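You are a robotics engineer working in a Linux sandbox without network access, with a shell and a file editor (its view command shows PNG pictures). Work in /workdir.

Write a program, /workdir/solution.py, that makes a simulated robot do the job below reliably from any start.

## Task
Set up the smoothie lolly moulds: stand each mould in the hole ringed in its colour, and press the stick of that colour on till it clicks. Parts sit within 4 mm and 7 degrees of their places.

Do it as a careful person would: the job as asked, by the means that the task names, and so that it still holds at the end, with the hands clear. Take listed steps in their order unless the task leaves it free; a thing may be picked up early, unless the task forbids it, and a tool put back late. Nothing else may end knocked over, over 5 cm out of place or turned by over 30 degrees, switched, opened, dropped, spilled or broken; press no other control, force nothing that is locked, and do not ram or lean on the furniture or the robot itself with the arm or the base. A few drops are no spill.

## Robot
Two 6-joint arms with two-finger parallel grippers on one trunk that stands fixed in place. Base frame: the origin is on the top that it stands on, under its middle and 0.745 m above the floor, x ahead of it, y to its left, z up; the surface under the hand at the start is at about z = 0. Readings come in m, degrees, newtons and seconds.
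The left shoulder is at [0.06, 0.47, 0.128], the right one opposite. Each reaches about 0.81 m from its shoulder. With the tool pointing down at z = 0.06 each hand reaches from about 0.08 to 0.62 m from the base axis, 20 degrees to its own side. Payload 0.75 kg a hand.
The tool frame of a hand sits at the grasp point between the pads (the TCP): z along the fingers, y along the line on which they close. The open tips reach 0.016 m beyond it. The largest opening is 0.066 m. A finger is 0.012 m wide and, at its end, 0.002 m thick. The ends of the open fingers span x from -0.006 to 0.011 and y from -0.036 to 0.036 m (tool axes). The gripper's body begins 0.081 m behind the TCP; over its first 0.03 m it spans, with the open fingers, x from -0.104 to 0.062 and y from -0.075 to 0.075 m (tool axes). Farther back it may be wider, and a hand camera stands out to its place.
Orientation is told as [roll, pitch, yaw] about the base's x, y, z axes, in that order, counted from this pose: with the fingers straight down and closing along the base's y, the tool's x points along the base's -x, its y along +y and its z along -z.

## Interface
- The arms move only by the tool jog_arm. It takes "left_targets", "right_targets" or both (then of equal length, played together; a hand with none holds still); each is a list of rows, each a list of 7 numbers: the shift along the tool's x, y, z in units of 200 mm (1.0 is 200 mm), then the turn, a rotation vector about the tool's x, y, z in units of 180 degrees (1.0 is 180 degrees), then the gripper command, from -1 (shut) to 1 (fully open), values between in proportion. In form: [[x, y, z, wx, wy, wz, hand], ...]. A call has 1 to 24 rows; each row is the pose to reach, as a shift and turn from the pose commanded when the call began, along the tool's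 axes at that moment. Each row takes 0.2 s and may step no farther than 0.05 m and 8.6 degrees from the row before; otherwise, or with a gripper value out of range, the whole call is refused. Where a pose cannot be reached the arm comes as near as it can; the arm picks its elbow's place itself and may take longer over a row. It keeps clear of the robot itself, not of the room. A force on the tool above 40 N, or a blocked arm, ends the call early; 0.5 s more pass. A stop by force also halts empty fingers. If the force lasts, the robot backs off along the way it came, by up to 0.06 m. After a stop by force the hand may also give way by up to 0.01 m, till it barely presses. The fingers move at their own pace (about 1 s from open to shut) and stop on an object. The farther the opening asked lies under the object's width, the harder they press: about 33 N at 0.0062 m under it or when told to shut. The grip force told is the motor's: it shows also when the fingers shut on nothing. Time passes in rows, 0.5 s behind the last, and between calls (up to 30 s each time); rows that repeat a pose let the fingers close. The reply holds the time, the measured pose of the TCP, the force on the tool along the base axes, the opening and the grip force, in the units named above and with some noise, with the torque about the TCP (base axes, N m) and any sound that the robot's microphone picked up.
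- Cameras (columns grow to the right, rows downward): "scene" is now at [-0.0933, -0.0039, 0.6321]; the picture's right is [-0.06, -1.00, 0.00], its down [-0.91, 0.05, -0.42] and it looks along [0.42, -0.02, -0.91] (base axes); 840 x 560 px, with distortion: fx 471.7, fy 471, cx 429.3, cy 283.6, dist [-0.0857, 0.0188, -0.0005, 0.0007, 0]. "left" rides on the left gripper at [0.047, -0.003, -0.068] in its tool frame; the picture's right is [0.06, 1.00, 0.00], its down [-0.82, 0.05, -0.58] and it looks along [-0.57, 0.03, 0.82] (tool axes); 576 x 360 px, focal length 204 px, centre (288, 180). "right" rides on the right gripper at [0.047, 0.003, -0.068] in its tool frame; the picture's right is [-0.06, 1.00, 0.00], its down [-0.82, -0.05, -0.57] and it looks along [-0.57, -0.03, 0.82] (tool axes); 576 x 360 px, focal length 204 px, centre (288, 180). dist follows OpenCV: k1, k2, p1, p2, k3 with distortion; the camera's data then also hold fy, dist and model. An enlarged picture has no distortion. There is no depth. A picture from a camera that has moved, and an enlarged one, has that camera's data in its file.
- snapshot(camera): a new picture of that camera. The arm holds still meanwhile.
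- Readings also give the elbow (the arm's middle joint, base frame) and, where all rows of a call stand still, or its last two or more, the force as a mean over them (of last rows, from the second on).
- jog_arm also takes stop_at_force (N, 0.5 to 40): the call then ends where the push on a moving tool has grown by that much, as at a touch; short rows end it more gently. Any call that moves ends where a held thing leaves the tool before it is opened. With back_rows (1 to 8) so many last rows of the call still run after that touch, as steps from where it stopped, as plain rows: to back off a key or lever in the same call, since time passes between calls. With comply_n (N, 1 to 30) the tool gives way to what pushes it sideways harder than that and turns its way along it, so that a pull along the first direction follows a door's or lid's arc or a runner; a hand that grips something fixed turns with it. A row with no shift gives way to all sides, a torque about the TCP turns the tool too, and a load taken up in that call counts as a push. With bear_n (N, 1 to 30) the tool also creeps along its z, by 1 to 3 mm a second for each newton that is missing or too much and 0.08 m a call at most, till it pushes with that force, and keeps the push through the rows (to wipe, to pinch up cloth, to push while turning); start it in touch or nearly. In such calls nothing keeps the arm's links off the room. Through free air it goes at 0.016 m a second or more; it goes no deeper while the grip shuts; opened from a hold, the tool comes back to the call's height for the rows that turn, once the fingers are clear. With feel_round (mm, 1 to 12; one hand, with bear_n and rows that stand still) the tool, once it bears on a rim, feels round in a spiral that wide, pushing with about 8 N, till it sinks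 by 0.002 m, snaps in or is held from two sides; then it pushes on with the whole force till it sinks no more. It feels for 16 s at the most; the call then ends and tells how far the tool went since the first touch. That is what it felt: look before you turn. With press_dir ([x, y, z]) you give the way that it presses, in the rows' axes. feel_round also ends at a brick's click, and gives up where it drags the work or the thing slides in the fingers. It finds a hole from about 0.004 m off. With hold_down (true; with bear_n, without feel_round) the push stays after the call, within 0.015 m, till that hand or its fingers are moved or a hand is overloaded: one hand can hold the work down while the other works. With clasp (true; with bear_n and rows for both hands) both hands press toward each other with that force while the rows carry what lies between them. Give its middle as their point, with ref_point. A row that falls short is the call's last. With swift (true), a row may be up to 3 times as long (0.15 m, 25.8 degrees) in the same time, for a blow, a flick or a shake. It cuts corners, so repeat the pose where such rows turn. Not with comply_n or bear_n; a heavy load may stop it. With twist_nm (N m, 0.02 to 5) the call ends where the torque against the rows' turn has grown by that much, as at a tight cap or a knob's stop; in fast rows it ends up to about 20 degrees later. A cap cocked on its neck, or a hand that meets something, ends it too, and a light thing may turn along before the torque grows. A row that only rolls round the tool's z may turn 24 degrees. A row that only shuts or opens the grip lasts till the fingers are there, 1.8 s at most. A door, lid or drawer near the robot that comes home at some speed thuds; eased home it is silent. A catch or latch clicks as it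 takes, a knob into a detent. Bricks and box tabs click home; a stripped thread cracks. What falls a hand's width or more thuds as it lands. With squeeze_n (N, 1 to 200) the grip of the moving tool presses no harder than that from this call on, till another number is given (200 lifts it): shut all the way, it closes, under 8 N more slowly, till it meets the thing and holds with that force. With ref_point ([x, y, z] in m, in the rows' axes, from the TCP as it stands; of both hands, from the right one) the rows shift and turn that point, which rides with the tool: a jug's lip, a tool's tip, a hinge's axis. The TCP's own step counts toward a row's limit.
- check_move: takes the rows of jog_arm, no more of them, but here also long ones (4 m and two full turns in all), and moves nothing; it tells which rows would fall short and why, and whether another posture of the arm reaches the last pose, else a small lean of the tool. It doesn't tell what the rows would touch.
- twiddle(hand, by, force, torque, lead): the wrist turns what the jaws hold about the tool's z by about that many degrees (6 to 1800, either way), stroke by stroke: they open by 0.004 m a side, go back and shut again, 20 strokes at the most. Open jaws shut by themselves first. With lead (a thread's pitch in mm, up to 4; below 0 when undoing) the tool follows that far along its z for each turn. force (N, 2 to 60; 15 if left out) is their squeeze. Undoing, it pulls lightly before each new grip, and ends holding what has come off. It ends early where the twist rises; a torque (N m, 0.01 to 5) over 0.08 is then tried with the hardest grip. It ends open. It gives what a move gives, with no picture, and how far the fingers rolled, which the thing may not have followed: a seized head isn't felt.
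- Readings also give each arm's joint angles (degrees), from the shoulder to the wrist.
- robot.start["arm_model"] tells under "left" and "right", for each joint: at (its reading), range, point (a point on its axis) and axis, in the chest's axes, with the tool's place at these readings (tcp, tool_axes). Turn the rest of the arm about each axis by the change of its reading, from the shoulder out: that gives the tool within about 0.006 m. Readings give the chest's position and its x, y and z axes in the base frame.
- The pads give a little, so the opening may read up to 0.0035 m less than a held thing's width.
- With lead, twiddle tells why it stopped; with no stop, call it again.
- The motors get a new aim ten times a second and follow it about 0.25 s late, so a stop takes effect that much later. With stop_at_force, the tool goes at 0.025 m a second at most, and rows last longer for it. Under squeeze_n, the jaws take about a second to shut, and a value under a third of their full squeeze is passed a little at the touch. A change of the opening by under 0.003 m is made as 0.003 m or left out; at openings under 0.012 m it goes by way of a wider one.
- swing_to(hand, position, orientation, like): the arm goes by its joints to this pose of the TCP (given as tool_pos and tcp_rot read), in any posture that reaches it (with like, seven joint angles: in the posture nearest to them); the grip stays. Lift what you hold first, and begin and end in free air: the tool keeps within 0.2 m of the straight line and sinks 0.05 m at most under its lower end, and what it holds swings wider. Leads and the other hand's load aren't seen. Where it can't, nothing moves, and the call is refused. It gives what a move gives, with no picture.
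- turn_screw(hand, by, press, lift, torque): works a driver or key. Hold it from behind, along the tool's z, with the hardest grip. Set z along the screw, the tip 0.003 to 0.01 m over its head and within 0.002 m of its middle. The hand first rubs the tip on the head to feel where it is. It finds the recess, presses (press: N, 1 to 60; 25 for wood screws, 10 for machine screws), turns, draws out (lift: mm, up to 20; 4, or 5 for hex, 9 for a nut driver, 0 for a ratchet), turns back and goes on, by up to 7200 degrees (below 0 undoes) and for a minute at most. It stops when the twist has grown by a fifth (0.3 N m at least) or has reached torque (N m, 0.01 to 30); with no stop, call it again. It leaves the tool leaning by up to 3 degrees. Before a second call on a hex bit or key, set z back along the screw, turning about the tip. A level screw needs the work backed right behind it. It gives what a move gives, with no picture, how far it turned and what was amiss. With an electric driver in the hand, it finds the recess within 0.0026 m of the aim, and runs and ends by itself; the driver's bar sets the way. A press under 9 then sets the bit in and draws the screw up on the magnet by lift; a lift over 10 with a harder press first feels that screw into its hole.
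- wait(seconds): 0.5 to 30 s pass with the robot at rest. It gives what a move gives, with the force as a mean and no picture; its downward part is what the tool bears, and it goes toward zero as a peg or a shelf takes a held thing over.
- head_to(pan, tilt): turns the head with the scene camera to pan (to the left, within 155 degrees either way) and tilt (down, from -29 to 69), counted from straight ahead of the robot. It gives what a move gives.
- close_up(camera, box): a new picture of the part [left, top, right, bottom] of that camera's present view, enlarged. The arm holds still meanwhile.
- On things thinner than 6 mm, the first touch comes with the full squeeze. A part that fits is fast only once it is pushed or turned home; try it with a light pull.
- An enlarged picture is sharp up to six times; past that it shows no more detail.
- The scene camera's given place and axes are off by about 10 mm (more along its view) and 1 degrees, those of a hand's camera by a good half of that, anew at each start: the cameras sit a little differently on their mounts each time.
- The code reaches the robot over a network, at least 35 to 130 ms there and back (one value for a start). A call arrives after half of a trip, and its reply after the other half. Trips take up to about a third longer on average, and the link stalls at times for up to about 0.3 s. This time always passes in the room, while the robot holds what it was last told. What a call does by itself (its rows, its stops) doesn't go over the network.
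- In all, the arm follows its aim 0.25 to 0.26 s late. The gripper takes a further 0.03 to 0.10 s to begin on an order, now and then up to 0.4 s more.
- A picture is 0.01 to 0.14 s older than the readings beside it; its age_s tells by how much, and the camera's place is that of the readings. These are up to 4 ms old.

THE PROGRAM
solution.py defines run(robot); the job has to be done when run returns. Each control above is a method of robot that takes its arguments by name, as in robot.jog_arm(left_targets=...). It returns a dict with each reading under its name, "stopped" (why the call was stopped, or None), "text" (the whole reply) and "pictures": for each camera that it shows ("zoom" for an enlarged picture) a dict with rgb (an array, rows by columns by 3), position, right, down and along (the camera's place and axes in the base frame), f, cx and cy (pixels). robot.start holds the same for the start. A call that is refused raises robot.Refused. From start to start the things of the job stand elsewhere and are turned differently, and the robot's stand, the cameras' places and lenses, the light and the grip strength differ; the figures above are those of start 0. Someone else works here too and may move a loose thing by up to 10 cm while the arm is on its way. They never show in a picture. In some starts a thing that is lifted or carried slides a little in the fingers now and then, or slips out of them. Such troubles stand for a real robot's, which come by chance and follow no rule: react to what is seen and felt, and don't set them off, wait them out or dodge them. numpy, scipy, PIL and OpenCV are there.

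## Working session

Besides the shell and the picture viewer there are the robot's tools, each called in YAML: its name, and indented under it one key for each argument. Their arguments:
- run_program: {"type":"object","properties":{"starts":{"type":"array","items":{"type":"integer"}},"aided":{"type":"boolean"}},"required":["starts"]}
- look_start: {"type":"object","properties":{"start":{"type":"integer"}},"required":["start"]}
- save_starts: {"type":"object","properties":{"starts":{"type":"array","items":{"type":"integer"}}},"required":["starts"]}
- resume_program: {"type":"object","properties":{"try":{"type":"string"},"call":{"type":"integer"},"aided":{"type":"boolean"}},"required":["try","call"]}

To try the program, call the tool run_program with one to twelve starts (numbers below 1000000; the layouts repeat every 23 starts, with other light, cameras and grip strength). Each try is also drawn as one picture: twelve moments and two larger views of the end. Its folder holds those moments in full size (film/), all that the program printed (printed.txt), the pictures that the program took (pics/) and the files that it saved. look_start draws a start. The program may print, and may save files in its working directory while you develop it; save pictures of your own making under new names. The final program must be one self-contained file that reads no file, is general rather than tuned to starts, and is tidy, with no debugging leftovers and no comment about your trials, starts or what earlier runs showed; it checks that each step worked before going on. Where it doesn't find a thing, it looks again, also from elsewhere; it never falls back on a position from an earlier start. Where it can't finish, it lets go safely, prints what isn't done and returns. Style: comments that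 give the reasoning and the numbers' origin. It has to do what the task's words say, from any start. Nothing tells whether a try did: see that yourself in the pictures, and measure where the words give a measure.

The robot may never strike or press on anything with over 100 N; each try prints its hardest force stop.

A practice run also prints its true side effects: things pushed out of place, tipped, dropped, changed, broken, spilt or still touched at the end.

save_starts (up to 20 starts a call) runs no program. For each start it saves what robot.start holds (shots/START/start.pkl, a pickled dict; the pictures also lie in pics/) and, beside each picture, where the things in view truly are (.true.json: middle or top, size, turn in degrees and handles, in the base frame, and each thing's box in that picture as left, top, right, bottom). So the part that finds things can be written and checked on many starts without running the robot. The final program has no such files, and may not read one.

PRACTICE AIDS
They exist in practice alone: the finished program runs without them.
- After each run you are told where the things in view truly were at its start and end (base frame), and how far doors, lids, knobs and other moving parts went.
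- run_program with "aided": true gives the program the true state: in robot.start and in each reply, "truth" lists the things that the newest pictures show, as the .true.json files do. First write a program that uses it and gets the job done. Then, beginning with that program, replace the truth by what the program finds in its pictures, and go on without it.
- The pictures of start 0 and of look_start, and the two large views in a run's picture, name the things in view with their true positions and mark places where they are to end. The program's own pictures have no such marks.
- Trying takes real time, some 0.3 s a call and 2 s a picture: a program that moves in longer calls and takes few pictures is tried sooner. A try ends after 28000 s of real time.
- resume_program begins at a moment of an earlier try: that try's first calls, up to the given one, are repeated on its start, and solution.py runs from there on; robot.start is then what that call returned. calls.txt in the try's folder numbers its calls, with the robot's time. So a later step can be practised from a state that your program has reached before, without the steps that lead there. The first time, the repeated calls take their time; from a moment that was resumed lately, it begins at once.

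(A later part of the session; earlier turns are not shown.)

```bash
cd /workdir; cat src/f_scene.py
```

```text
# --------------------------------------------------------------------------
# Where everything is, from the camera on the head.
# --------------------------------------------------------------------------

def heading_of(pose, axis=0):
    return math.degrees(math.atan2(pose[1, axis], pose[0, axis]))


def tilt_of(pose):
    return angle_between(pose[:3, 2], UP)


def find_stand(view):
    """The stand's rough pose and each colour's hole: six rings on a 2 x 3 grid, seen from above."""
    cell = 0.003
    xs, ys = np.arange(0.0, 0.6, cell), np.arange(-0.45, 0.45, cell)
    plane = np.stack(np.meshgrid(xs, ys, [STAND_TOP], indexing="ij"), -1)[:, :, 0]
    pixels = view.project(plane)
    radius = np.hypot(*np.mgrid[-11:12, -11:12]) * cell
    band, outside = (radius > 0.019) & (radius < 0.0245), (radius > 0.028) & (radius < 0.033)
    inside = radius < 0.014
    kernel = band / band.sum() - outside / outside.sum() - 0.3 * inside / inside.sum()
    rings = np.array([cv2.filter2D(view.sample(colour, pixels) * view.shows(plane), -1, kernel) for colour in COLOURS])
    rings = np.array([cv2.dilate(ring, np.ones((3, 3))) for ring in rings])
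    grid = np.array([(i / 2, j, 0) for i in (-1, 1) for j in (-1, 0, 1)]) * HOLE_PITCH
    strongest, best = rings.max(axis=0), (-1.0, 0, (0, 0))
    for yaw in range(-90, 90, 3):
        steps = np.rint(grid @ yawed(yaw).T / cell).astype(int)
        total = sum(np.roll(strongest, -step[:2], (0, 1)) for step in steps)
        best = max(best, (total.max(), yaw, np.unravel_index(total.argmax(), total.shape)))
    _, yaw, (row, column) = best
    steps = np.rint(grid @ yawed(yaw).T / cell).astype(int) + [row, column, 0]
    votes = rings[:, steps[:, 0] % len(xs), steps[:, 1] % len(ys)]
    colours, holes = linear_sum_assignment(-votes)
    if votes[colours, holes].min() < 0.02:
        return None
    return Stand(frame(yawed(yaw), plane[row, column]), {COLOURS[c]: grid[h] for c, h in zip(colours, holes)})


def patches_of(view, colour, count=14):
    """The middles of the part-sized patches that have more of a colour than their surroundings."""
    strength = view.map(colour)
    blobs = cv2.GaussianBlur(strength, (0, 0), 8) - cv2.GaussianBlur(strength, (0, 0), 20)
    rows, columns = np.nonzero((blobs >= cv2.dilate(blobs, np.ones((21, 21)))) & (blobs > 0.03))
    return np.c_[columns, rows][np.argsort(-blobs[rows, columns])[:count]]


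def levelling(stand_pose, camera):
    """The least move of the camera that makes the stand level at its true height."""
    tip = frame(None, camera) @ frame(swing(stand_pose[:3, 2], UP)) @ frame(None, -camera)
    ray = (tip @ stand_pose)[:3, 3] - camera
    return frame(None, ray * (STAND_TOP - (tip @ stand_pose)[2, 3]) / ray[2]) @ tip


class Camera:
    """A camera that stands still for a while: its whole view, and enlarged pictures of parts of it."""

    def __init__(self, take):
        self.take, self.whole = take, take(None)

    def around(self, point, radius=0.09):
        whole = self.whole
        size = np.array([whole.width, whole.height])
        half = radius * whole.focal[0] / np.linalg.norm(point - whole.pose[:3, 3]) * size / size[1]
        half = np.minimum(half, size / 2 - 1)
        middle = np.clip(whole.project(point), half + 1, size - half - 1)
        return self.take(np.r_[middle - half, middle + half])


class Scene:
    """The things' poses, in a base frame that is levelled on the stand."""

    def __init__(self, link, arms):
        self.link = link
        self.correction = np.eye(4)  # from the scene camera's told pose to its true one
        self.stand = self.board = self.leaflet = self.rack = None
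        self.sockets = []  # where sticks hung in the rack
        self.moulds = {colour: Mould(colour) for colour in COLOURS}
        self.sticks = {colour: Stick(colour) for colour in COLOURS}
        # The head's mast leans back from its foot at the origin; each arm stands on a plate and a turret.
        self.robot_parts = [Post(frame(turn([0, -0.15, 0])), 0.04, 0.7), Post(np.eye(4), 0.06, 0.07)]
        self.feet = [arm.shoulder * [1, 1, 0] for arm in arms]
        for foot in self.feet:
            self.robot_parts += [Post(frame(None, foot), 0.115, 0.025), Post(frame(None, foot), 0.075, 0.16)]

    def parts(self):
        return [part for part in [*self.moulds.values(), *self.sticks.values()] if part.pose is not None]

    def solids(self, but=()):
        things = [self.stand, self.board, self.leaflet, self.rack] + self.parts()
        return [thing for thing in things if thing is not None and thing not in but]

    def screens(self, thing):
        """What can hide a thing. The board never does, and the leaflet's face is flat."""
        return self.solids((thing, self.board))

    def missing(self):
        return [part for part in [*self.sticks.values(), *self.moulds.values()] if part.pose is None]

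    def join(self, mould, stick):
        """From the click on, the two are one thing."""
        del self.sticks[stick.colour]
        self.moulds[mould.colour] = Lolly(mould, stick)
        return self.moulds[mould.colour]

    def head_picture(self, box):
        view = self.link.picture("scene", box)
        view.pose = view.told @ self.correction
        return view

    def level_on_stand(self, camera):
        """Finds the stand. Its rings give the camera's true tilt and height, which its mount leaves in doubt."""
        stand = find_stand(camera.whole)
        if stand is None:
            return False
        view = camera.around(stand.pose[:3, 3], 0.10)
        start = slide_onto(view, stand, stand.pose, (), 0.012)[0]
        found = fit([view], stand, stand.pose, (3, 5, 0.02, 0.03), start=start, reach=0.008)
        if not found.good(0.5, 200):
            return False
        move = levelling(found.pose, view.pose[:3, 3])
        self.correction = inverse(view.told) @ move @ view.pose
        camera.whole.pose = camera.whole.told @ self.correction
        stand.pose = move @ found.pose
        self.stand = stand
        self.find_sheets(camera.whole)
        return True

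    def track_stand(self, camera):
        """Finds the stand again and tells how far it has been moved. What stands in it has gone along."""
        stand, was = self.stand, self.stand.pose
        group = [stand] + [part for part in self.parts() if self.over(stand, part.pose[:3, 3])]

        def move_to(pose):
            motion = pose @ inverse(stand.pose)
            for thing in group:
                thing.pose = motion @ thing.pose

        def guesses():
            yield was
            view = camera.whole
            move_to(was)
            look = Outline(was, [edge for thing in group for edge in visible_edges(view, thing, thing.pose, self.screens(thing))])
            steps = np.linspace(-0.1, 0.1, 5)
            slid = [slide_onto(view, look, was @ frame(yawed(yaw), (x, y, 0)), (), 0.028)
                    for x in steps for y in steps for yaw in range(-30, 31, 6)]
            for pose, _ in sorted(slid, key=lambda entry: -entry[1])[:3]:
                yield self.dropped_to(view, pose, STAND_TOP)

        for guess in guesses():
            move_to(guess)
            view = camera.around(guess[:3, 3], 0.11)
            for reach in (0.006, 0.003):
                found = fit([view], stand, stand.pose, (0.01, 3, 0.005, 0.00001), self.screens(stand), reach=reach)
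                move_to(found.pose)
            dbg("stand", found, (stand.pose - was)[:3, 3] * 1000)
            if found.good(0.5, 80):
                return np.abs(apply(stand.pose, stand.bounds) - apply(was, stand.bounds)).max()
        move_to(was)
        raise Setback("the stand was not found again")

    def find_sheets(self, view):
        """The board that the stand is on, and the leaflet that leans back behind it."""
        under = frame(self.stand.pose[:3, :3], self.stand.pose[:3, 3] * [1, 1, 0])
        lean = turn([0, math.radians(LEAFLET_LEAN), 0])
        searches = (("board", board_at, [frame(None, (x, y, 0)) for x in (-0.03, 0.03) for y in (-0.12, -0.06, 0, 0.06, 0.12)]),
                    ("leaflet", leaflet_at, [frame(lean, (x, y, 0)) for x in (0.18, 0.22) for y in np.arange(-0.2, 0.21, 0.04)]))
        for name, make, offsets in searches:
            sheet, hiding = make(None), self.solids((self.board, self.leaflet))
            slid = sorted((slide_onto(view, sheet, under @ offset, hiding, 0.028) for offset in offsets), key=lambda s: -s[1])
            fits = [fit([view], sheet, self.dropped_to(view, pose, 0.0), (0.2, 4, 0.02, 0.0005), hiding, reach=0.02)
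                    for pose, _ in slid[:3]]
            best = max(fits, key=lambda found: found.count)
            if best.good(0.3, 40):
                setattr(self, name, make(best.pose))
            elif getattr(self, name) is None:
                # Unseen, it is taken to fill all the room that was searched for it.
                sheet = make(under @ offsets[0] @ frame(None, (0, -offsets[0][1, 3], 0)))
                sheet.bounds[:, 1] += offsets[0][1, 3], offsets[-1][1, 3]
                setattr(self, name, sheet)

    @staticmethod
    def dropped_to(view, pose, height):
        """The pose moved along its line of sight to that height."""
        camera = view.pose[:3, 3]
        return frame(pose[:3, :3], camera + (pose[:3, 3] - camera) * (height - camera[2]) / (pose[2, 3] - camera[2]))

    def over(self, block, point, margin=0.0):
        """Whether a point is above a level block's top, grown by the margin."""
        local = apply(inverse(block.pose), point)[:2]
        return (local > block.bounds[0, :2] - margin).all() and (local < block.bounds[1, :2] + margin).all()

    def can_rest(self, part, pose, ground, doubt=0.0):
        """Whether there is something at that height to bear the part, if its place is known to the doubt."""
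        point = apply(pose, part.middle)
        upright = tilt_of(pose) < 30
        if upright and part.kind == "stick":
            if ground == RACK_TOP:
                return self.over(self.board, point, doubt) and not self.over(self.stand, point, 0.01 - doubt)
            return ground > RACK_TOP and self.over(self.stand, point, doubt)
        if ground == 0.0:
            return not self.over(self.board, point, -doubt) and room(point[None], [self.leaflet])[0] > 0.005 - doubt
        if ground == BOARD_TOP:
            blocks = [block for block in (self.rack, self.stand) if block is not None]
            return self.over(self.board, point, doubt) and not any(self.over(b, point, -doubt) for b in blocks)
        if ground == STAND_FLOOR:
            return upright and self.over(self.stand, point, doubt)
        block = {STAND_TOP: self.stand, RACK_TOP: self.rack}.get(ground)
        return block is not None and self.over(block, point, doubt)

    def free_ground(self, part, size):
        """Points on the board or the table with that much level room round them, where either arm may work."""
        others = self.solids((part, self.board)) + self.robot_parts
        for x, y in itertools.product(np.arange(-0.15, 0.151, 0.03), np.arange(-0.12, 0.561, 0.04)):
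            point = apply(self.stand.pose, [x, y, -0.03])
            on_board = self.over(self.board, point, -size)
            if (room(point[None], others, 0.1)[0] > size + 0.025 and (on_board or not self.over(self.board, point, size))
                    and min(np.linalg.norm(point - foot) for foot in self.feet) > 0.26):
                yield np.r_[point[:2], on_board * BOARD_TOP]

    def explain(self, view, part, pixel):
        """Fits of a part, in each way that it can rest, to the patch of its colour at that pixel; best first."""
        grounds = (0.0, BOARD_TOP, STAND_FLOOR, STAND_TOP, RACK_TOP, STAND_FLOOR + MOULD_LENGTH - PLUG_DEPTH / 2)
        screens, fits = self.screens(part), []
        for (tilt, height), ground in itertools.product(part.rests, grounds):
            guesses = []
            for heading in range(0, 360, 30) if tilt else (heading_of(self.stand.pose),):
                rot = yawed(heading) @ turn([0, math.radians(tilt), 0])
                anchor = rot @ part.middle * (0.8 if tilt else 0.3)
                pose = frame(rot, view.point_at(pixel, ground + height + anchor[2]) - anchor)
                if not self.can_rest(part, pose, ground, 0.02):
                    break
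                slid, contrast = slide_onto(view, part, pose, screens, 0.025)
                guesses.append((contrast, self.dropped_to(view, slid, pose[2, 3])))
            for contrast, pose in sorted(guesses, key=lambda guess: -guess[0])[:2]:
                if contrast > 0.05:
                    # In a hole it may lean.
                    found = fit([view], part, pose, (4 if ground == STAND_FLOOR else 1, 20, 0.008, 0.001), screens, reach=0.008)
                    if found.good(0.35, 14) and self.can_rest(part, found.pose, ground, 0.001):
                        fits.append((self.merit(view, part, found), found))
        return sorted((entry for entry in fits if entry[0] > 0), key=lambda entry: -entry[0])

    def merit(self, view, part, found):
        """Outline that fits counts for a pose, outline that does not and a wrong colour within against it."""
        edges = visible_edges(view, part, found.pose, self.screens(part))
        pixels = np.vstack([view.project(edge.points) for edge in edges] or [np.zeros((1, 2))])
        inward = np.vstack([pixels + (pixels.mean(axis=0) - pixels) * share for share in (0.25, 0.5, 0.75)])
        return found.count / view.scale(found.pose) * found.quality ** 2 * (view.sample(part.colour, inward).mean() - 0.3)

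    def locate(self, camera, part):
        """Finds a part anew: the whole picture suggests places, and enlarged pictures decide."""
        whole = camera.whole
        taken = [other for other in self.parts() if other.colour == part.colour]
        places = []
        for pixel in patches_of(whole, part.colour):
            if not any(np.linalg.norm(whole.project(other.pose[:3, 3]) - pixel) < 10 for other in taken):
                places += self.explain(whole, part, pixel)[:1]
        best = (0.0, None)
        for _, rough in sorted(places, key=lambda entry: -entry[0])[:3]:
            middle = apply(rough.pose, part.middle * 0.5)
            view = camera.around(middle)
            best = max([best] + self.explain(view, part, view.project(middle))[:1], key=lambda entry: entry[0])
            if best[1] and best[1].good(0.8, 60):
                break
        dbg("locate", part, best[1], best[0], len(places))
        if best[1] and best[1].good(0.55, 40):
            part.pose = best[1].pose

    def locate_missing(self, camera):
        """Whether all parts are known now. A second pass helps one that is half hidden by a later find."""
        for _ in range(2):
            for part in self.missing():
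                if part.kind != "stick":
                    self.find_rack()
                self.locate(camera, part)
        self.find_rack()
        return not self.missing()

    def find_rack(self):
        """The rack reaches a little beyond the sticks that hang in it."""
        points = [stick.pose[:3, 3] for stick in self.sticks.values()
                  if stick.pose is not None and tilt_of(stick.pose) < 20 and not self.over(self.stand, stick.pose[:3, 3])]
        if self.rack is None and len(points) >= 4:
            self.sockets, local = points, apply(inverse(self.board.pose), np.array(points))
            self.rack = Block(self.board.pose, np.r_[local.min(axis=0)[:2] - RACK_MARGIN, 0],
                              np.r_[local.max(axis=0)[:2] + RACK_MARGIN, RACK_TOP])

    def confirm(self, camera, part):
        """Looks whether a part is still where it was last seen; if not, its pose is forgotten."""
        view, screens = camera.around(part.pose[:3, 3]), self.screens(part)
        found = fit([view], part, part.pose, (2.0, 5.0, 0.003, 0.001), screens, reach=0.004)
        if not found.good(0.7):
            leaning = fit([view], part, part.pose, (6.0, 5.0, 0.008, 0.001), screens, reach=0.009)
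            found = max(found, leaning, key=lambda result: result.quality)
        dbg("confirm", part, found)
        # One picture from so far says little about height, so that is kept.
        part.pose = self.dropped_to(view, found.pose, part.pose[2, 3]) if found.good(0.55, 30) else None

    def survey(self):
        """With the hands out of the way: finds what is not known yet or no longer where it was."""
        camera = Camera(self.head_picture)
        self.track_stand(camera)
        for part in self.parts():
            self.confirm(camera, part)
        self.locate_missing(camera)
```

```bash
cd /workdir; cat src/g_plan.py
```

```text
# --------------------------------------------------------------------------
# Choosing grasps and routes that reach, and that touch nothing.
# --------------------------------------------------------------------------

PAD = np.array([0.0026, 0.0, 0.0])  # the middle of the pads lies beside the TCP
TAKING_GAP, LEAVING_GAP = 0.018, 0.010  # how much wider than a part the fingers open
LAST_RESORT = 10  # the cost of a pose with no margin; an easy pose costs 0, an awkward one about 3
PICK_RISE = 0.07  # high enough for a look at the part, and to draw a stick's blade from its socket


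def raised(pose, height):
    return shifted(pose, UP * height)


def hand_spheres(opening):
    """The hand as spheres (x, y, z, radius) in the tool's frame, from the robot's description.

    The radii are the room that is asked for: little at the fingers, more at the body.
    """
    spheres = []
    for back in np.linspace(0, 0.096, 17):
        xs = max(-0.004 - 0.36 * back, -0.03), 0.009 + 0.2 * back
        ys = opening / 2, opening / 2 + 0.002 + 0.42 * back
        spheres += [(x, side * y, 0.0163 - back, 0.002) for x in (xs[0], sum(xs) / 2, xs[1]) for y in ys for side in (-1, 1)]
    boxes = (((-0.038, -0.078, -0.115), (0.038, 0.078, -0.081), 0.007),  # the fingers' rail
             ((-0.108, -0.035, -0.160), (-0.040, 0.035, -0.085), 0.007),  # the bracket on its back
             ((0.038, -0.014, -0.105), (0.062, 0.014, -0.059), 0.005))  # the camera
    for low, high, radius in boxes:
        axes = [np.linspace(a, b, int((b - a) / 0.019) + 2) for a, b in zip(low, high)]
        spheres += [point + (radius,) for point in itertools.product(*axes) if np.isin(point, low + high).any()]
    return np.array(spheres + [(0, 0, z, 0.045) for z in (-0.14, -0.17, -0.2)])


class Planner:
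    """Plans for one arm among the things of the scene."""

    def __init__(self, arm, scene):
        self.arm, self.scene = arm, scene
        self.hands = {}

    def clearance(self, joints, opening, but=(), load=None):
        """The least room round the hand, the forearm and a load (its points in the tool's frame), up to 0.03."""
        opening = round(opening, 3)
        if opening not in self.hands:
            self.hands[opening] = hand_spheres(opening)
        hand = self.hands[opening] if load is None else np.vstack([self.hands[opening], np.c_[load, np.zeros(len(load))]])
        pose, points, _ = self.arm.chain.forward(joints + self.arm.zeros)
        forearm = apply(self.arm.foot, np.linspace(points[4], points[2], 8))
        centres = np.vstack([apply(self.arm.foot @ pose @ self.arm.tip, hand[:, :3]), forearm])
        radii = np.r_[hand[:, 3], [0.045] * len(forearm)]
        distance = room(centres, self.scene.solids(but) + self.scene.robot_parts, 0.03 + radii)
        return min((np.minimum(distance, centres[:, 2]) - radii).min(), 0.03)

    def strain(self, joints):
        """What a posture costs: a stretched elbow or wrist aims poorly, and a joint near its end has no reserve.

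        The last degrees of each range are kept for the corrections that a close look will ask for.
        """
        kept = np.array([2.5, 2, 9, 2, 4, 4])
        reserve = np.minimum(joints - self.arm.limits[:, 0], self.arm.limits[:, 1] - joints) - kept
        return ((np.clip(1 - reserve / [5, 15, 30, 15, 25, 20], 0, 1) ** 2).sum() * 2.5
                + LAST_RESORT * max((-reserve / kept).max(), 0))

    def near_foot(self, joints):
        """Here the robot keeps more room to itself than its shape suggests, so it has to be asked."""
        points = apply(self.arm.chain.pose(joints), [[0, 0, 0], [0, 0, -0.1]]) - self.arm.shoulder
        return points[0, 2] < 0.1 and np.hypot(points[:, 0], points[:, 1]).min() < 0.225

    def column(self, pose, rise, opening, but):
        """The cost of going straight down to a pose from that far above it; infinite if it cannot be done."""
        postures = [self.arm.solve(raised(pose, height)) for height in np.linspace(rise, 0, 4)]
        if any(joints is None for joints in postures) or np.abs(np.diff(postures, axis=0)).max() > 25:
            return math.inf
        least = 0.03
        for joints in postures[::-1]:
            least = min(least, self.clearance(joints, opening, but))
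            if least < -0.0015:
                return math.inf
        if self.near_foot(postures[-1]):
            nearer = self.arm.solve(shifted(pose, 0.006 * unit(self.arm.shoulder * [1, 1, 0] - pose[:3, 3]) - 0.003 * UP))
            if nearer is None or not self.arm.permits([*np.linspace(self.arm.joints, postures[0], 19)[1:], *postures, nearer]):
                return math.inf
        return max(map(self.strain, postures)) + 3 * (max(0.008 - least, 0) / 0.008) ** 2 + LAST_RESORT * max(-least / 0.0015, 0)

    def route(self, goal):
        """Joint postures from here to the goal that keep 15 mm from everything, by way of higher poses if need be."""
        arm, start = self.arm, self.arm.joints
        load = None if arm.held is None else apply(arm.hold, np.vstack(arm.held.pieces)[::4])

        def room_at(joints):
            if tuple(joints) not in rooms:
                rooms[tuple(joints)] = self.clearance(joints, max(arm.opening, arm.aim_opening), (arm.held,), load)
            return rooms[tuple(joints)]

        def detours(joints):
            pose = arm.pose_at(joints)
            inward = unit((arm.shoulder - pose[:3, 3]) * [1, 1, 0])
            options = [arm.solve(shifted(pose, UP * rise + inward * pull))
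                       for rise in (0, 0.03, 0.06, 0.1, 0.15) for pull in (0, 0.06, 0.14) if rise or pull]
            return [joints] + [option for option in options if option is not None and abs(option[5] - joints[5]) < 90]

        def leg(a, b):
            far = np.linalg.norm(arm.pose_at(a)[:3, 3] - arm.pose_at(b)[:3, 3])
            count = int(max(far / 0.022, np.abs(b - a).max() / 4, np.abs(b - a)[[0, 3, 5]].sum() / 7)) + 1
            return [] if a is b else list(np.linspace(a, b, count + 1)[1:])

        def free(a, b):
            if (id(a), id(b)) not in checked:
                checked[id(a), id(b)] = all(step_free(*step) for step in zip([a] + leg(a, b), leg(a, b)))
            return checked[id(a), id(b)]

        def step_free(a, b):
            """A step is as long as a handle is wide, so near a thing the postures within it count too."""
            if min(room_at(a), room_at(b)) >= 0.028:
                return True
            return all(room_at(joints) >= wanted(joints) for joints in np.linspace(b, a, 4, endpoint=False))

        def wanted(joints):
            """Near its two ends the route may be as tight as they are."""
            place = arm.pose_at(joints)[:3, 3]
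            return min([0.015] + [tight - 0.002 + 0.1 * np.linalg.norm(place - end) for end, tight in ends])

        rooms, checked = {}, {}
        ends = [(arm.pose_at(joints)[:3, 3], room_at(joints)) for joints in (start, goal)]
        pairs = itertools.product(detours(start), detours(goal))
        for a, b in sorted(pairs, key=lambda p: sum(np.linalg.norm(d) for d in (p[0] - start, p[1] - p[0], goal - p[1]))):
            if free(start, a) and free(b, goal) and free(a, b):
                path = leg(start, a) + leg(a, b) + leg(b, goal)
                if not any(map(self.near_foot, path)) or arm.permits(path):
                    return path
        raise Setback(f"the {arm.side} arm finds no free route")

    def travel(self, pose):
        goal = self.arm.solve(pose)
        if goal is None:
            raise Setback(f"the {self.arm.side} arm cannot reach that far")
        self.arm.follow(self.route(goal))

    def best_pose(self, poses, rise, opening, but):
        """Of (extra cost, pose) pairs, the cheapest to go down to, with its whole cost."""
        best = (math.inf, None)
        for extra, pose in sorted(poses, key=lambda entry: entry[0]):
            if extra >= best[0]:
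                break
            best = min(best, (extra + self.column(pose, rise, opening, but), pose), key=lambda entry: entry[0])
        return best

    def twist(self, pose):
        """A small cost for a hand that is turned far from the line of its arm."""
        joints = self.arm.solve(pose)
        return math.inf if joints is None else (joints[5] / 120) ** 2 + (joints[3] / 60) ** 2 + min(self.strain(joints), 5) / 2

    def view_poses(self, count):
        """Poses, as different as can be, from which the hand's camera sees all the rings."""
        arm, stand = self.arm, self.scene.stand
        holes = apply(stand.pose, np.array(list(stand.holes.values())))
        steps = np.linspace(-0.18, 0.18, 7)
        options = []
        for heading, lean, x, y, z in itertools.product(range(0, 360, 40), (0, 25), steps, steps, (0.2, 0.26)):
            pose = frame(aimed(heading, lean), stand.pose[:3, 3] * [1, 1, 0] + [x, y, z])
            arm.lens.pose = pose @ arm.mount
            spots = arm.lens.project(holes) / [arm.lens.width, arm.lens.height]
            # The fingers cover the picture's lower part; from over 0.3 m the rings are too thin.
            if (spots > 0.15).all() and (spots < (0.85, 0.62)).all() and np.linalg.norm(arm.lens.pose[:3, 3] - stand.pose[:3, 3]) < 0.31:
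                joints = arm.solve(pose)
                if joints is not None and self.strain(joints) < 1 and abs(joints[5]) < 130:
                    options.append(joints)
        chosen, weights = [], np.array([2, 1.5, 1.5, 1.5, 1.5, 0.5])
        while options and len(chosen) < count:
            gaps = [min(np.linalg.norm((joints - other) * weights) for other in chosen) if chosen
                    else -np.linalg.norm(joints[3:] - arm.joints[3:]) for joints in options]
            joints = options.pop(int(np.argmax(gaps)))
            if self.clearance(joints, FULL_OPENING) > 0.028:
                chosen.append(joints)
        return chosen[:1] + sorted(chosen[1:], key=lambda joints: joints[5])


class Grasp:
    """A family of holds on a part for one arm. Its cost is a lower bound until it has been checked."""

    def __init__(self, planner, part, number, width, family):
        self.planner, self.part, self.width = planner, part, width
        self.name = planner, number
        # A grasp that has failed on this part gives way to the next best.
        self.unchecked = [(extra + planner.twist(pose) + 1.5 * part.failures[self.name], pose) for extra, pose in family]
        self.cost, self.pose = min(self.unchecked, key=lambda entry: entry[0])

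    def check(self):
        """Picks the family's best pose that the hand can go down to, and gives its cost."""
        if self.unchecked:
            self.cost, self.pose = self.planner.best_pose(self.unchecked, PICK_RISE, self.width + TAKING_GAP, (self.part,))
            self.unchecked = None
        return self.cost


def grasp_families(part):
    """Ways to take a part: its width there, and (cost, tool pose) pairs that hold it alike but for its spin."""

    def pose(along, heading, lean, back=0.0):
        rot = aimed(heading, lean)
        return frame(rot, apply(part.pose, [0, 0, along]) - rot @ (PAD + [0, 0, back]))

    best, width, _ = part.grips[0]
    if tilt_of(part.pose) > 45:
        # Leaning towards the part's lower end shares the quarter turn between taking and
        # setting down. The part is taken with the very tips, to spare the table.
        towards = heading_of(part.pose, 2) + 180
        return [(width, [(cost, pose(along, towards + flip, lean * sign, 0.005 if part.kind == "mould" and not cost else 0.009))])
                for along, width, cost in part.grips for lean in (35, 45, 25, 55, 12, 0, -15, -30)
                for flip, sign in ((0, 1), (180, -1))]
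    leans = (0, 12, 24, 36, 45)
    if part.kind == "mould":
        return [(width, [((lean / 25) ** 2, pose(best, heading, lean)) for heading in range(0, 360, 15)]) for lean in leans]
    broad = heading_of(part.pose) + 90
    return [(2 * half, [((lean / 25) ** 2 + narrow, pose(best, broad + spin + flip, lean)) for flip in (0, 180)])
            for narrow, spin, half in zip((0, 3), (0, 90), HANDLE_HALF) for lean in leans]


def grasps(planners, part):
    """The grasps that are within an arm's reach, the most promising first."""
    found = [Grasp(planner, part, number, *family) for number, family in enumerate(grasp_families(part)) for planner in planners]
    return sorted((grasp for grasp in found if grasp.cost < math.inf), key=lambda grasp: grasp.cost)


class Goal:
    """A place for a part: its pose there, how far above that it is free, and what it goes into."""

    def __init__(self, part, pose, rise, into=None):
        self.part, self.pose, self.rise, self.into = part, pose, rise, into
        self.costs = {}

    def distance(self, pose):
        """How far off the place is; one where the part would lie counts as farther."""
        return np.linalg.norm(self.pose[:3, 3] - pose[:3, 3]) + 0.2 * (tilt_of(self.pose) > 45)

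    def is_free(self, scene):
        """Whether no other part is in the way down to it."""
        points = apply(self.pose, np.vstack(self.part.pieces)[::4] * [0.9, 0.9, 1])
        points = np.vstack([points + UP * height for height in np.arange(0, self.rise, 0.01)])
        return room(points, [part for part in scene.parts() if part not in (self.part, self.into)]).min() > 0

    def release(self, planner, width, hold):
        """The cost and the tool's pose for the best of the spins that leave the part looking the same."""
        spins = range(0, 360, 360 if tilt_of(self.pose) > 45 else 15 if self.part.kind == "mould" else 180)
        poses = [self.pose @ frame(yawed(spin)) @ inverse(hold) for spin in spins]
        return planner.best_pose([(planner.twist(pose), pose) for pose in poses], self.rise, width + LEAVING_GAP, (self.part,))

    def best_carry(self, options, bound=math.inf):
        """The cost of the cheapest carry to this place and its grasp, if that is under the bound."""
        best = None
        for grasp in options:
            if grasp.cost < bound:
                # Setting down depends on the hold alone, not on where the part was taken.
                hold = inverse(grasp.pose) @ self.part.pose
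                key = grasp.planner, grasp.width, *np.round(np.r_[hold[:3, 2] * 30, hold[:3, 3] * 500])
                if key not in self.costs:
                    self.costs[key] = self.release(grasp.planner, grasp.width, hold)[0]
                if grasp.cost + self.costs[key] < bound and grasp.check() + self.costs[key] < bound:
                    bound, best = grasp.cost + self.costs[key], grasp
        return bound if best else math.inf, best


def seat(scene, part):
    """Where a part belongs: a mould on the stand's floor, a stick on its mould, facing the front."""
    stand, mould = scene.stand, scene.moulds[part.colour]
    mouth = raised(stand.pose @ frame(None, stand.holes[part.colour]), STAND_FLOOR + MOULD_LENGTH - STAND_TOP)
    if part.kind != "stick":
        return Goal(part, mouth, STAND_TOP - STAND_FLOOR + 0.012, stand)
    return Goal(part, frame(mouth[:3, :3], mould.pose[:3, 3]), BLADE_DEPTH + 0.012, mould)


def spare_goals(scene, part):
    """Places where a part can wait for a new grasp: free sockets for a stick, free ground for a mould."""
    if part.kind == "stick":
        goals = [Goal(part, frame(scene.board.pose[:3, :3] @ yawed(yaw), socket), BLADE_DEPTH + 0.012)
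                 for yaw in (0, 90, 30, -30, 60, -60) for socket in scene.sockets]
        goals = [goal for goal in goals if goal.is_free(scene)]
    else:
        goals = [Goal(part, frame(None, point + UP * MOULD_LENGTH), 0.03) for point in scene.free_ground(part, 0.025)]
    if tilt_of(part.pose) > 45:
        # What lies may be laid down again, turned so that an arm can stand it up.
        tilt, height = min(part.rests, key=lambda rest: abs(rest[0] - tilt_of(part.pose)))
        level = yawed(-heading_of(part.pose, 2)) @ part.pose[:3, :3]
        level = swing(level[:, 2], turn([0, math.radians(tilt), 0])[:, 2]) @ level
        size = (part.bounds[1, 2] - part.bounds[0, 2]) / 2 + 0.007
        for point, heading in itertools.product(list(scene.free_ground(part, size))[::2], range(0, 360, 45)):
            rot = yawed(heading) @ level
            goals.append(Goal(part, frame(rot, point + UP * height - rot @ part.bounds.mean(axis=0) * [1, 1, 0]), 0.03))
    return goals
```

```bash
cd /workdir; cat src/h_job.py src/i_job.py
```

```text
# --------------------------------------------------------------------------
# Taking a part and setting it down, with a look before every close move.
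# --------------------------------------------------------------------------

class Handler(Planner):
    """The steps of the job for one arm. Each raises a Setback if its check fails."""

    def __init__(self, arm, scene):
        super().__init__(arm, scene)
        self.origin = None  # where the held part was taken

    def park(self):
        """Out of the head's view of the work, and out of the other arm's way."""
        arm = self.arm
        pose = frame(aimed(0), (0.30, math.copysign(0.50, arm.shoulder[1]), 0.27))
        if np.linalg.norm(arm.pose[:3, 3] - pose[:3, 3]) > 0.03:
            if self.scene.stand is None:
                arm.glide(pose, 0.025)
            else:
                self.travel(pose)

    def calibrate(self):
        """Looks at the rings from several postures, to learn how far the arm's readings are off."""
        arm, stand = self.arm, self.scene.stand
        arm.aim_opening = FULL_OPENING
        arm.set_errors(np.zeros(18))
        views, sightings = [], []
        for joints in self.view_poses(7):
            arm.follow(self.route(joints))
            views.append(arm.look())
            if len(views) == 1:
                arm.find_mount(views)
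            view, screens = arm.seen_from(views[-1], arm.pose), self.scene.screens(stand)
            start = slide_onto(view, stand, stand.pose, (), 0.05)[0]
            rough = fit([view], stand, stand.pose, (6, 6, 0.03, 0.03), start=start, reach=0.016)
            view.pose = stand.pose @ inverse(rough.pose) @ view.pose
            found = fit([view], stand, stand.pose, (6, 6, 0.03, 0.03), screens, reach=0.004)
            dbg("sight", arm.side, rough, found)
            if found.good(0.6, 50):
                # The joints' play adds about 0.1 degrees and 0.4 mm to what the picture leaves open.
                doubt = np.linalg.inv(found.information) + np.diag([math.radians(0.1) ** 2] * 3 + [0.0004 ** 2] * 3)
                camera = stand.pose @ inverse(found.pose) @ view.pose
                sightings.append((arm.joints, camera, np.linalg.inv(np.linalg.cholesky(doubt)), stand.pose[:3, 3]))
                arm.calibrate(sightings)
        if not arm.find_mount(views) or len(sightings) < 4:
            raise Setback(f"the {arm.side} hand's camera did not see enough")
        misses = arm.calibrate(sightings)
        dbg("calibrated", arm.side, misses, arm.errors, (arm.mount - arm.told_mount)[:3, 3] * 1000)
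        if np.median(misses) > 3:
            raise Setback(f"the {arm.side} hand's pictures do not agree")

    def search(self):
        """Looks down from the hand, here and there, for the parts that the head does not see."""
        arm, scene = self.arm, self.scene
        side = math.copysign(1, arm.shoulder[1])
        for x, y, heading in ((0.25, 0.1, -60), (0.1, 0.15, -90), (0.38, 0.25, -20), (0.38, 0.55, 20), (0.15, 0.72, 70)):
            joints = arm.solve(frame(aimed(side * heading, 20), (x, side * y, 0.26)))
            if scene.missing() and joints is not None and self.clearance(joints, FULL_OPENING) > 0.025:
                arm.aim_opening = FULL_OPENING
                arm.follow(self.route(joints))
                scene.locate_missing(Camera(arm.look))

    def spot(self, part, lean=1.0):
        """Finds a resting part in a picture from the hand, near where it is expected."""
        view, screens = self.arm.look(), self.scene.screens(part)
        starts = part.pose, slide_onto(view, part, part.pose, screens, 0.012)[0]
        found = max((fit([view], part, part.pose, (lean, 12, 0.008, 0.002), screens, start) for start in starts),
                    key=lambda found: found.quality)
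        dbg("spot", part, found)
        if not found.good(0.5, 30):
            raise Setback(f"the {part} is not where it was expected")
        part.pose = found.pose

    def check_hold(self, view):
        """Measures how the part sits in the fingers. They leave it free to slide and to swing between the pads."""
        arm, part, tool = self.arm, self.arm.held, self.arm.pose
        if arm.has_lost():
            raise Setback(f"the {part} slipped out of the fingers")
        shape, screens = Pinched(part, arm.hold), self.scene.screens(part)
        best = fit([view], shape, tool @ arm.hold, (1.5, 1, 0.003, 0.003), screens, reach=0.005)
        if not best.good(0.7):
            moved = []
            for degrees, slide in itertools.product((0, 8, -8, 18, -18, 30, -30), (0, -0.007, 0.007)):
                swung = tool @ frame(None, PAD) @ frame(turn([0, math.radians(degrees), 0])) @ frame(None, -PAD) @ arm.hold
                moved.append(fit([view], shape, raised(swung, slide), (4, 2, 0.005, 0.005), screens, reach=0.005))
            # The hold that was known is given up only for one that fits clearly better.
            other = max(moved, key=lambda found: found.quality)
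            best = other if other.quality > best.quality + 0.12 else best
        dbg("hold", part, best, inverse(tool) @ best.pose)
        if not best.good(0.45):
            raise Setback(f"the {part} does not sit right in the fingers")
        arm.hold, part.pose = inverse(tool) @ best.pose, best.pose

    def closed_on(self, part):
        """The hold that the shut fingers give: they centre the part, and square a handle to their pads."""
        arm = self.arm
        hold = inverse(arm.pose) @ part.pose
        axis, origin = hold[:3, 2], hold[:3, 3]
        if part.kind != "mould":
            face = hold[:3, int(arm.opening > sum(HANDLE_HALF) - 0.0015)]
            spin = (angle_about(axis, face, np.array([0.0, 1.0, 0.0])) + 90) % 180 - 90
            hold = hold @ frame(yawed(spin))
        nearest = origin + axis * ((PAD - origin) @ axis)
        return shifted(hold, [0, -nearest[1], 0])

    def rise(self, height):
        """Straight up by that much, or as far as the arm reaches. A move after a push may end low and is repeated."""
        arm = self.arm
        top = raised(arm.pose, height)
        for _ in range(2):
            for short in np.arange(0, top[2, 3] - arm.pose[2, 3] - 0.006, 0.01):
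                path = arm.line(arm.pose, arm.joints, raised(top, -short), 0.01)
                if path and min(self.clearance(joints, arm.opening, self.scene.parts()) for joints in path[-3:]) > -0.002:
                    arm.follow(path)
                    break

    def take(self, part, grasp):
        arm, hold = self.arm, inverse(grasp.pose) @ part.pose
        arm.aim_opening = grasp.width + TAKING_GAP
        self.travel(raised(grasp.pose, PICK_RISE))
        self.spot(part)
        arm.glide(raised(part.pose @ inverse(hold), PICK_RISE / 2), 0.01)
        self.spot(part)
        pose = part.pose @ inverse(hold)
        arm.settle(raised(pose, PICK_RISE / 2), level=0.0012, height=0.01)
        arm.glide(pose, 0.01, tolerance=0.008)
        arm.settle(pose, level=0.0012, height=0.0012)
        dbg("at grasp", (pose - arm.pose)[:3, 3] * 1000)
        arm.grip(SHUT, squeeze_n=part.squeeze)
        dbg("gripped", arm.opening, arm.link.reading[arm.side + "_finger_force"])
        # The pads give, and a mould's collar does too: the opening reads up to 5 mm less than the width.
        if not -0.009 < arm.opening - grasp.width < 0.004 or arm.opening < 0.005:
            arm.grip(grasp.width + TAKING_GAP)
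            raise Setback(f"the fingers missed the {part}")
        self.origin = Goal(part, part.pose, PICK_RISE)
        arm.held, arm.held_width, arm.hold = part, grasp.width, self.closed_on(part)
        self.rise(PICK_RISE)
        self.check_hold(arm.look())

    def aim(self, goal, planned):
        """The tool's pose, near the planned one, that puts the held part at its goal.

        Both are measured in one picture, so that the errors of arm and camera cancel.
        """
        arm, view, target, place = self.arm, self.arm.look(), goal.into, goal.pose[:3, 3]
        self.check_hold(view)
        if target is not None:
            found = fit([view], target, target.pose, (0.5, 0.5, 0.003, 0.002), self.scene.screens(target), reach=0.005)
            dbg("goal", target, found)
            if found.good(0.45, 20):
                place = apply(found.pose @ inverse(target.pose), place)
            elif found.sought >= 40:
                raise Setback(f"the place for the {goal.part} is not as expected")
        would_be = planned @ arm.hold
        return frame(swing(would_be[:3, 2], goal.pose[:3, 2]) @ would_be[:3, :3], place) @ inverse(arm.hold)

    def put(self, goal):
        arm, part = self.arm, goal.part
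        pose = goal.release(self, arm.held_width, arm.hold)[1]
        if pose is None:
            raise Setback(f"the {part} cannot be set down there as it sits in the fingers")
        self.travel(raised(pose, goal.rise))
        pose = self.aim(goal, pose)
        arm.settle(raised(pose, goal.rise - 0.004), apply(arm.hold, [0, 0, part.bounds[0, 2]]), 0.001, 0.003)
        dbg("over goal", (raised(pose, goal.rise - 0.004) - arm.pose)[:3, 3] * 1000)
        if isinstance(goal.into, Mould):
            self.press(goal, pose)
            part = arm.held = self.scene.join(goal.into, part)
        else:
            self.lower(goal, pose)
        self.let_go()
        self.spot(part, lean=3.0)

    def lower(self, goal, pose):
        """Down to 1 mm over the goal: the last look comes when the part's end is already in its hole."""
        arm, part = self.arm, goal.part
        if goal.into is not None:
            arm.glide(raised(pose, 0.02), 0.008, tolerance=0.008)
            pose = self.aim(goal, pose)
            if part.pose[2, 3] > goal.pose[2, 3] + 0.03:
                raise Setback(f"the {part} caught on the edge of its hole")
            arm.settle(raised(pose, 0.02), apply(arm.hold, [0, 0, -0.06]), 0.0007, 0.003)
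        arm.glide(raised(pose, 0.002), 0.006, tolerance=0.008)
        arm.settle(raised(pose, 0.001), apply(arm.hold, part.middle), 0.001, 0.001, 3)
        dbg("set down", (raised(pose, 0.001) - arm.pose)[:3, 3] * 1000)

    def press(self, goal, pose):
        """Brings the plug to the mouth and bears down till it snaps; if it does not, lifts it and aims anew."""
        arm = self.arm
        for feel in ({}, {}, {"feel_round": 3}):
            arm.glide(raised(pose, 0.035), 0.008, tolerance=0.008)
            pose = self.aim(goal, pose)
            arm.settle(raised(pose, PLUG_DEPTH + 0.004), arm.hold[:3, 3], 0.0005, 0.0015)
            arm.link.heard.clear()
            arm.glide(raised(pose, 0.004), 0.002)
            dbg("entered", (arm.pose - pose)[:3, 3] * 1000)
            # Push fits go home under 6 to 30 N. More than the first push is tried only on a plug that is in the mouth.
            for force in (12, 20, 30):
                arm.bear(force, **(feel if force == 12 else {}))
                dbg("pressed", force, (arm.pose - pose)[:3, 3] * 1000, arm.link.heard)
                if "snap" in arm.link.heard or arm.pose[2, 3] - pose[2, 3] > PLUG_DEPTH - 0.002:
                    break
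            arm.ease_off()
            if "snap" in arm.link.heard:
                return
        raise Setback(f"the {goal.part} did not click")

    def let_go(self):
        """Opens the fingers and lifts them well over the part before anything moves sideways."""
        arm = self.arm
        arm.held.pose = arm.pose @ arm.hold
        arm.held = None
        arm.grip(arm.held_width + LEAVING_GAP)
        self.rise(0.06)

    def back_off(self):
        """Up, till the fingers and their load are over the tallest thing."""
        arm = self.arm
        if arm.held:
            arm.link.call("wait", seconds=1)  # the time that the fingers take to shut if they are empty
            if arm.has_lost():
                arm.held.pose, arm.held = None, None
        points = np.vstack([[[0, 0, 0.016]]] + ([apply(arm.hold, np.vstack(arm.held.pieces))] if arm.held else []))
        self.rise(STAND_FLOOR + MOULD_LENGTH + HANDLE_TOP + 0.02 - apply(arm.pose, points)[:, 2].min())

    def set_aside(self):
        """Puts the held part back where it was, or else on the nearest free spot."""
        arm, part = self.arm, self.arm.held
        self.check_hold(arm.look())
        for goal in [self.origin] + sorted(spare_goals(self.scene, part), key=lambda goal: goal.distance(arm.pose))[:150]:
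            if goal.is_free(self.scene) and goal.release(self, arm.held_width, arm.hold)[0] < LAST_RESORT:
                return self.put(goal)
        raise Setback(f"there is no place to put the {part} down")

    def lay_down(self):
        """The last resort: opens the fingers with their load just over a free spot."""
        arm, part = self.arm, self.arm.held
        depth = max(arm.pose[2, 3] - apply(arm.pose @ arm.hold, np.vstack(part.pieces))[:, 2].min(), 0.02)
        for point in sorted(self.scene.free_ground(part, 0.05), key=lambda point: np.linalg.norm(point - arm.pose[:3, 3])):
            pose = frame(arm.pose[:3, :3], point + UP * (depth + 0.005))
            if self.column(pose, 0.05, arm.held_width + LEAVING_GAP, (part,)) < LAST_RESORT:
                self.travel(raised(pose, 0.05))
                arm.glide(pose, 0.008)
                break
        self.let_go()
        part.pose = None


# --------------------------------------------------------------------------
# The job.
# --------------------------------------------------------------------------

class Job:
    def __init__(self, robot):
        self.link = Link(robot)
        arms = [Arm(self.link, side) for side in ("left", "right")]
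        self.scene = Scene(self.link, arms)
        self.handlers = [Handler(arm, self.scene) for arm in arms]
        self.head = robot.start["head pan, tilt"]
        self.carries = collections.Counter()
        self.searches = 0

    def in_place(self, mould):
        """A little within the task's 4 mm and 7 degrees, measured at the mouth, where a lean shows most."""
        if mould.pose is None:
            return False
        return np.linalg.norm((mould.pose - seat(self.scene, mould).pose)[:3, 3]) < 0.004 and tilt_of(mould.pose) < 6

    def to_do(self):
        """Moulds before sticks and the back row first, as on the leaflet; in a row, the far end first.

        So a hand that has to lean never reaches over what it has already set down.
        """
        scene = self.scene
        for parts in ([mould for mould in scene.moulds.values() if not self.in_place(mould)],
                      [stick for stick in scene.sticks.values() if self.in_place(scene.moulds[stick.colour])]):
            parts = [part for part in parts if part.pose is not None and self.carries[part] < 8]
            side = np.sign(sum(part.pose[1, 3] - scene.stand.pose[1, 3] for part in parts))
            yield from sorted(parts, key=lambda part: (COLOURS.index(part.colour) // 3, side * seat(scene, part).pose[1, 3]))

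    def plan(self, part):
        """The grasp and the goal: the part's seat, or else a spot from which that is easier with a new grasp."""
        goal, now = seat(self.scene, part), part.pose
        options = sorted((grasp for grasp in grasps(self.handlers, part) if grasp.check() < math.inf),
                         key=lambda grasp: grasp.cost)
        if not options or not goal.is_free(self.scene):
            return None, None
        best = goal.best_carry(options) + (goal,)
        between = frame(None, (now[:3, 3] + goal.pose[:3, 3]) / 2)
        # A second carry has its own risks, counted as 3. The longer the search, the less it asks for.
        for count, spot in enumerate(sorted(spare_goals(self.scene, part), key=lambda spot: spot.distance(between))):
            if best[0] < max(8, options[0].cost + 6) + count / 100:
                break
            first, grasp = spot.best_carry(options[:12], best[0] - 3)
            if grasp:
                part.pose = spot.pose
                second = goal.best_carry(grasps(self.handlers, part), best[0] - 3 - first)[0]
                part.pose = now
                best = min(best, (first + 3 + second, grasp, spot), key=lambda entry: entry[0])
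        return best[1:]

    def carry_next(self):
        """Takes the job one part further; False if there is nothing more that can be done."""
        for part in self.to_do():
            grasp, goal = self.plan(part)
            if grasp:
                break
        else:
            return False
        handler = grasp.planner
        self.make_room_for(handler)
        dbg("carry", part, handler.arm.side, grasp.cost, grasp.pose, goal.pose)
        self.carries[part] += 1
        try:
            handler.take(part, grasp)
            handler.put(goal)
        except Setback:
            part.failures[grasp.name] += 1
            raise
        return True

    def clear_hands(self):
        for handler in self.handlers:
            for way in (handler.set_aside, handler.lay_down):
                handler.back_off()
                if handler.arm.held:
                    try:
                        way()
                    except Setback as setback:
                        dbg("SETBACK", setback)
                        print(setback)
        for handler in self.handlers:
            handler.park()

    def calibrate(self):
        """Both arms, while the rings are still free. It holds only if the stand has stayed where it was."""
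        for handler in self.handlers:
            if not handler.arm.calibrated:
                handler.calibrate()
                handler.park()
                if self.scene.track_stand(Camera(self.scene.head_picture)) > 0.002:
                    raise Setback("the stand has been moved")
                handler.arm.calibrated = True

    def look_round(self, find):
        """Turns the head to each side and ahead till the search succeeds, and then back."""
        pan, tilt = self.head
        for left, up in ((35, 5), (-35, 5), (0, 20), (80, 0), (-80, 0)):
            self.link.call("head_to", pan=pan + left, tilt=tilt - up)
            if find(Camera(self.scene.head_picture)):
                break
        self.link.call("head_to", pan=pan, tilt=tilt)

    def search(self):
        """A part that has not been found may be in any move's way, so it is sought before the work goes on."""
        self.searches += 1
        self.look_round(self.scene.locate_missing)
        for handler in self.handlers:
            handler.search()
            handler.park()

    def make_room_for(self, handler):
        for other in self.handlers:
            if other is not handler:
                other.park()

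    def work(self):
        """Each round begins with free hands and a fresh look, so the last one checks the finished work."""
        for _ in range(20):
            try:
                self.clear_hands()
                if self.scene.stand is None and not self.scene.level_on_stand(Camera(self.scene.head_picture)):
                    self.look_round(self.scene.level_on_stand)
                    if self.scene.stand is None:
                        return
                self.scene.survey()
                self.calibrate()
                if self.scene.missing() and self.searches < 3:
                    self.search()
                if not self.carry_next():
                    return
                while self.carry_next():
                    pass
            except Setback as setback:
                dbg("SETBACK", setback)
                print(setback)
        self.clear_hands()

    def not_done(self):
        moulds = [mould for mould in self.scene.moulds.values() if not self.in_place(mould)]
        return [str(part) for part in moulds + list(self.scene.sticks.values())]


def run(robot):
    job = Job(robot)
    try:
        job.work()
    except Setback as setback:
        print(setback)
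    left = job.not_done()
    print("Not done: " + ", ".join(left) if left else "All six moulds stand in their holes, with their sticks clicked on.")
```

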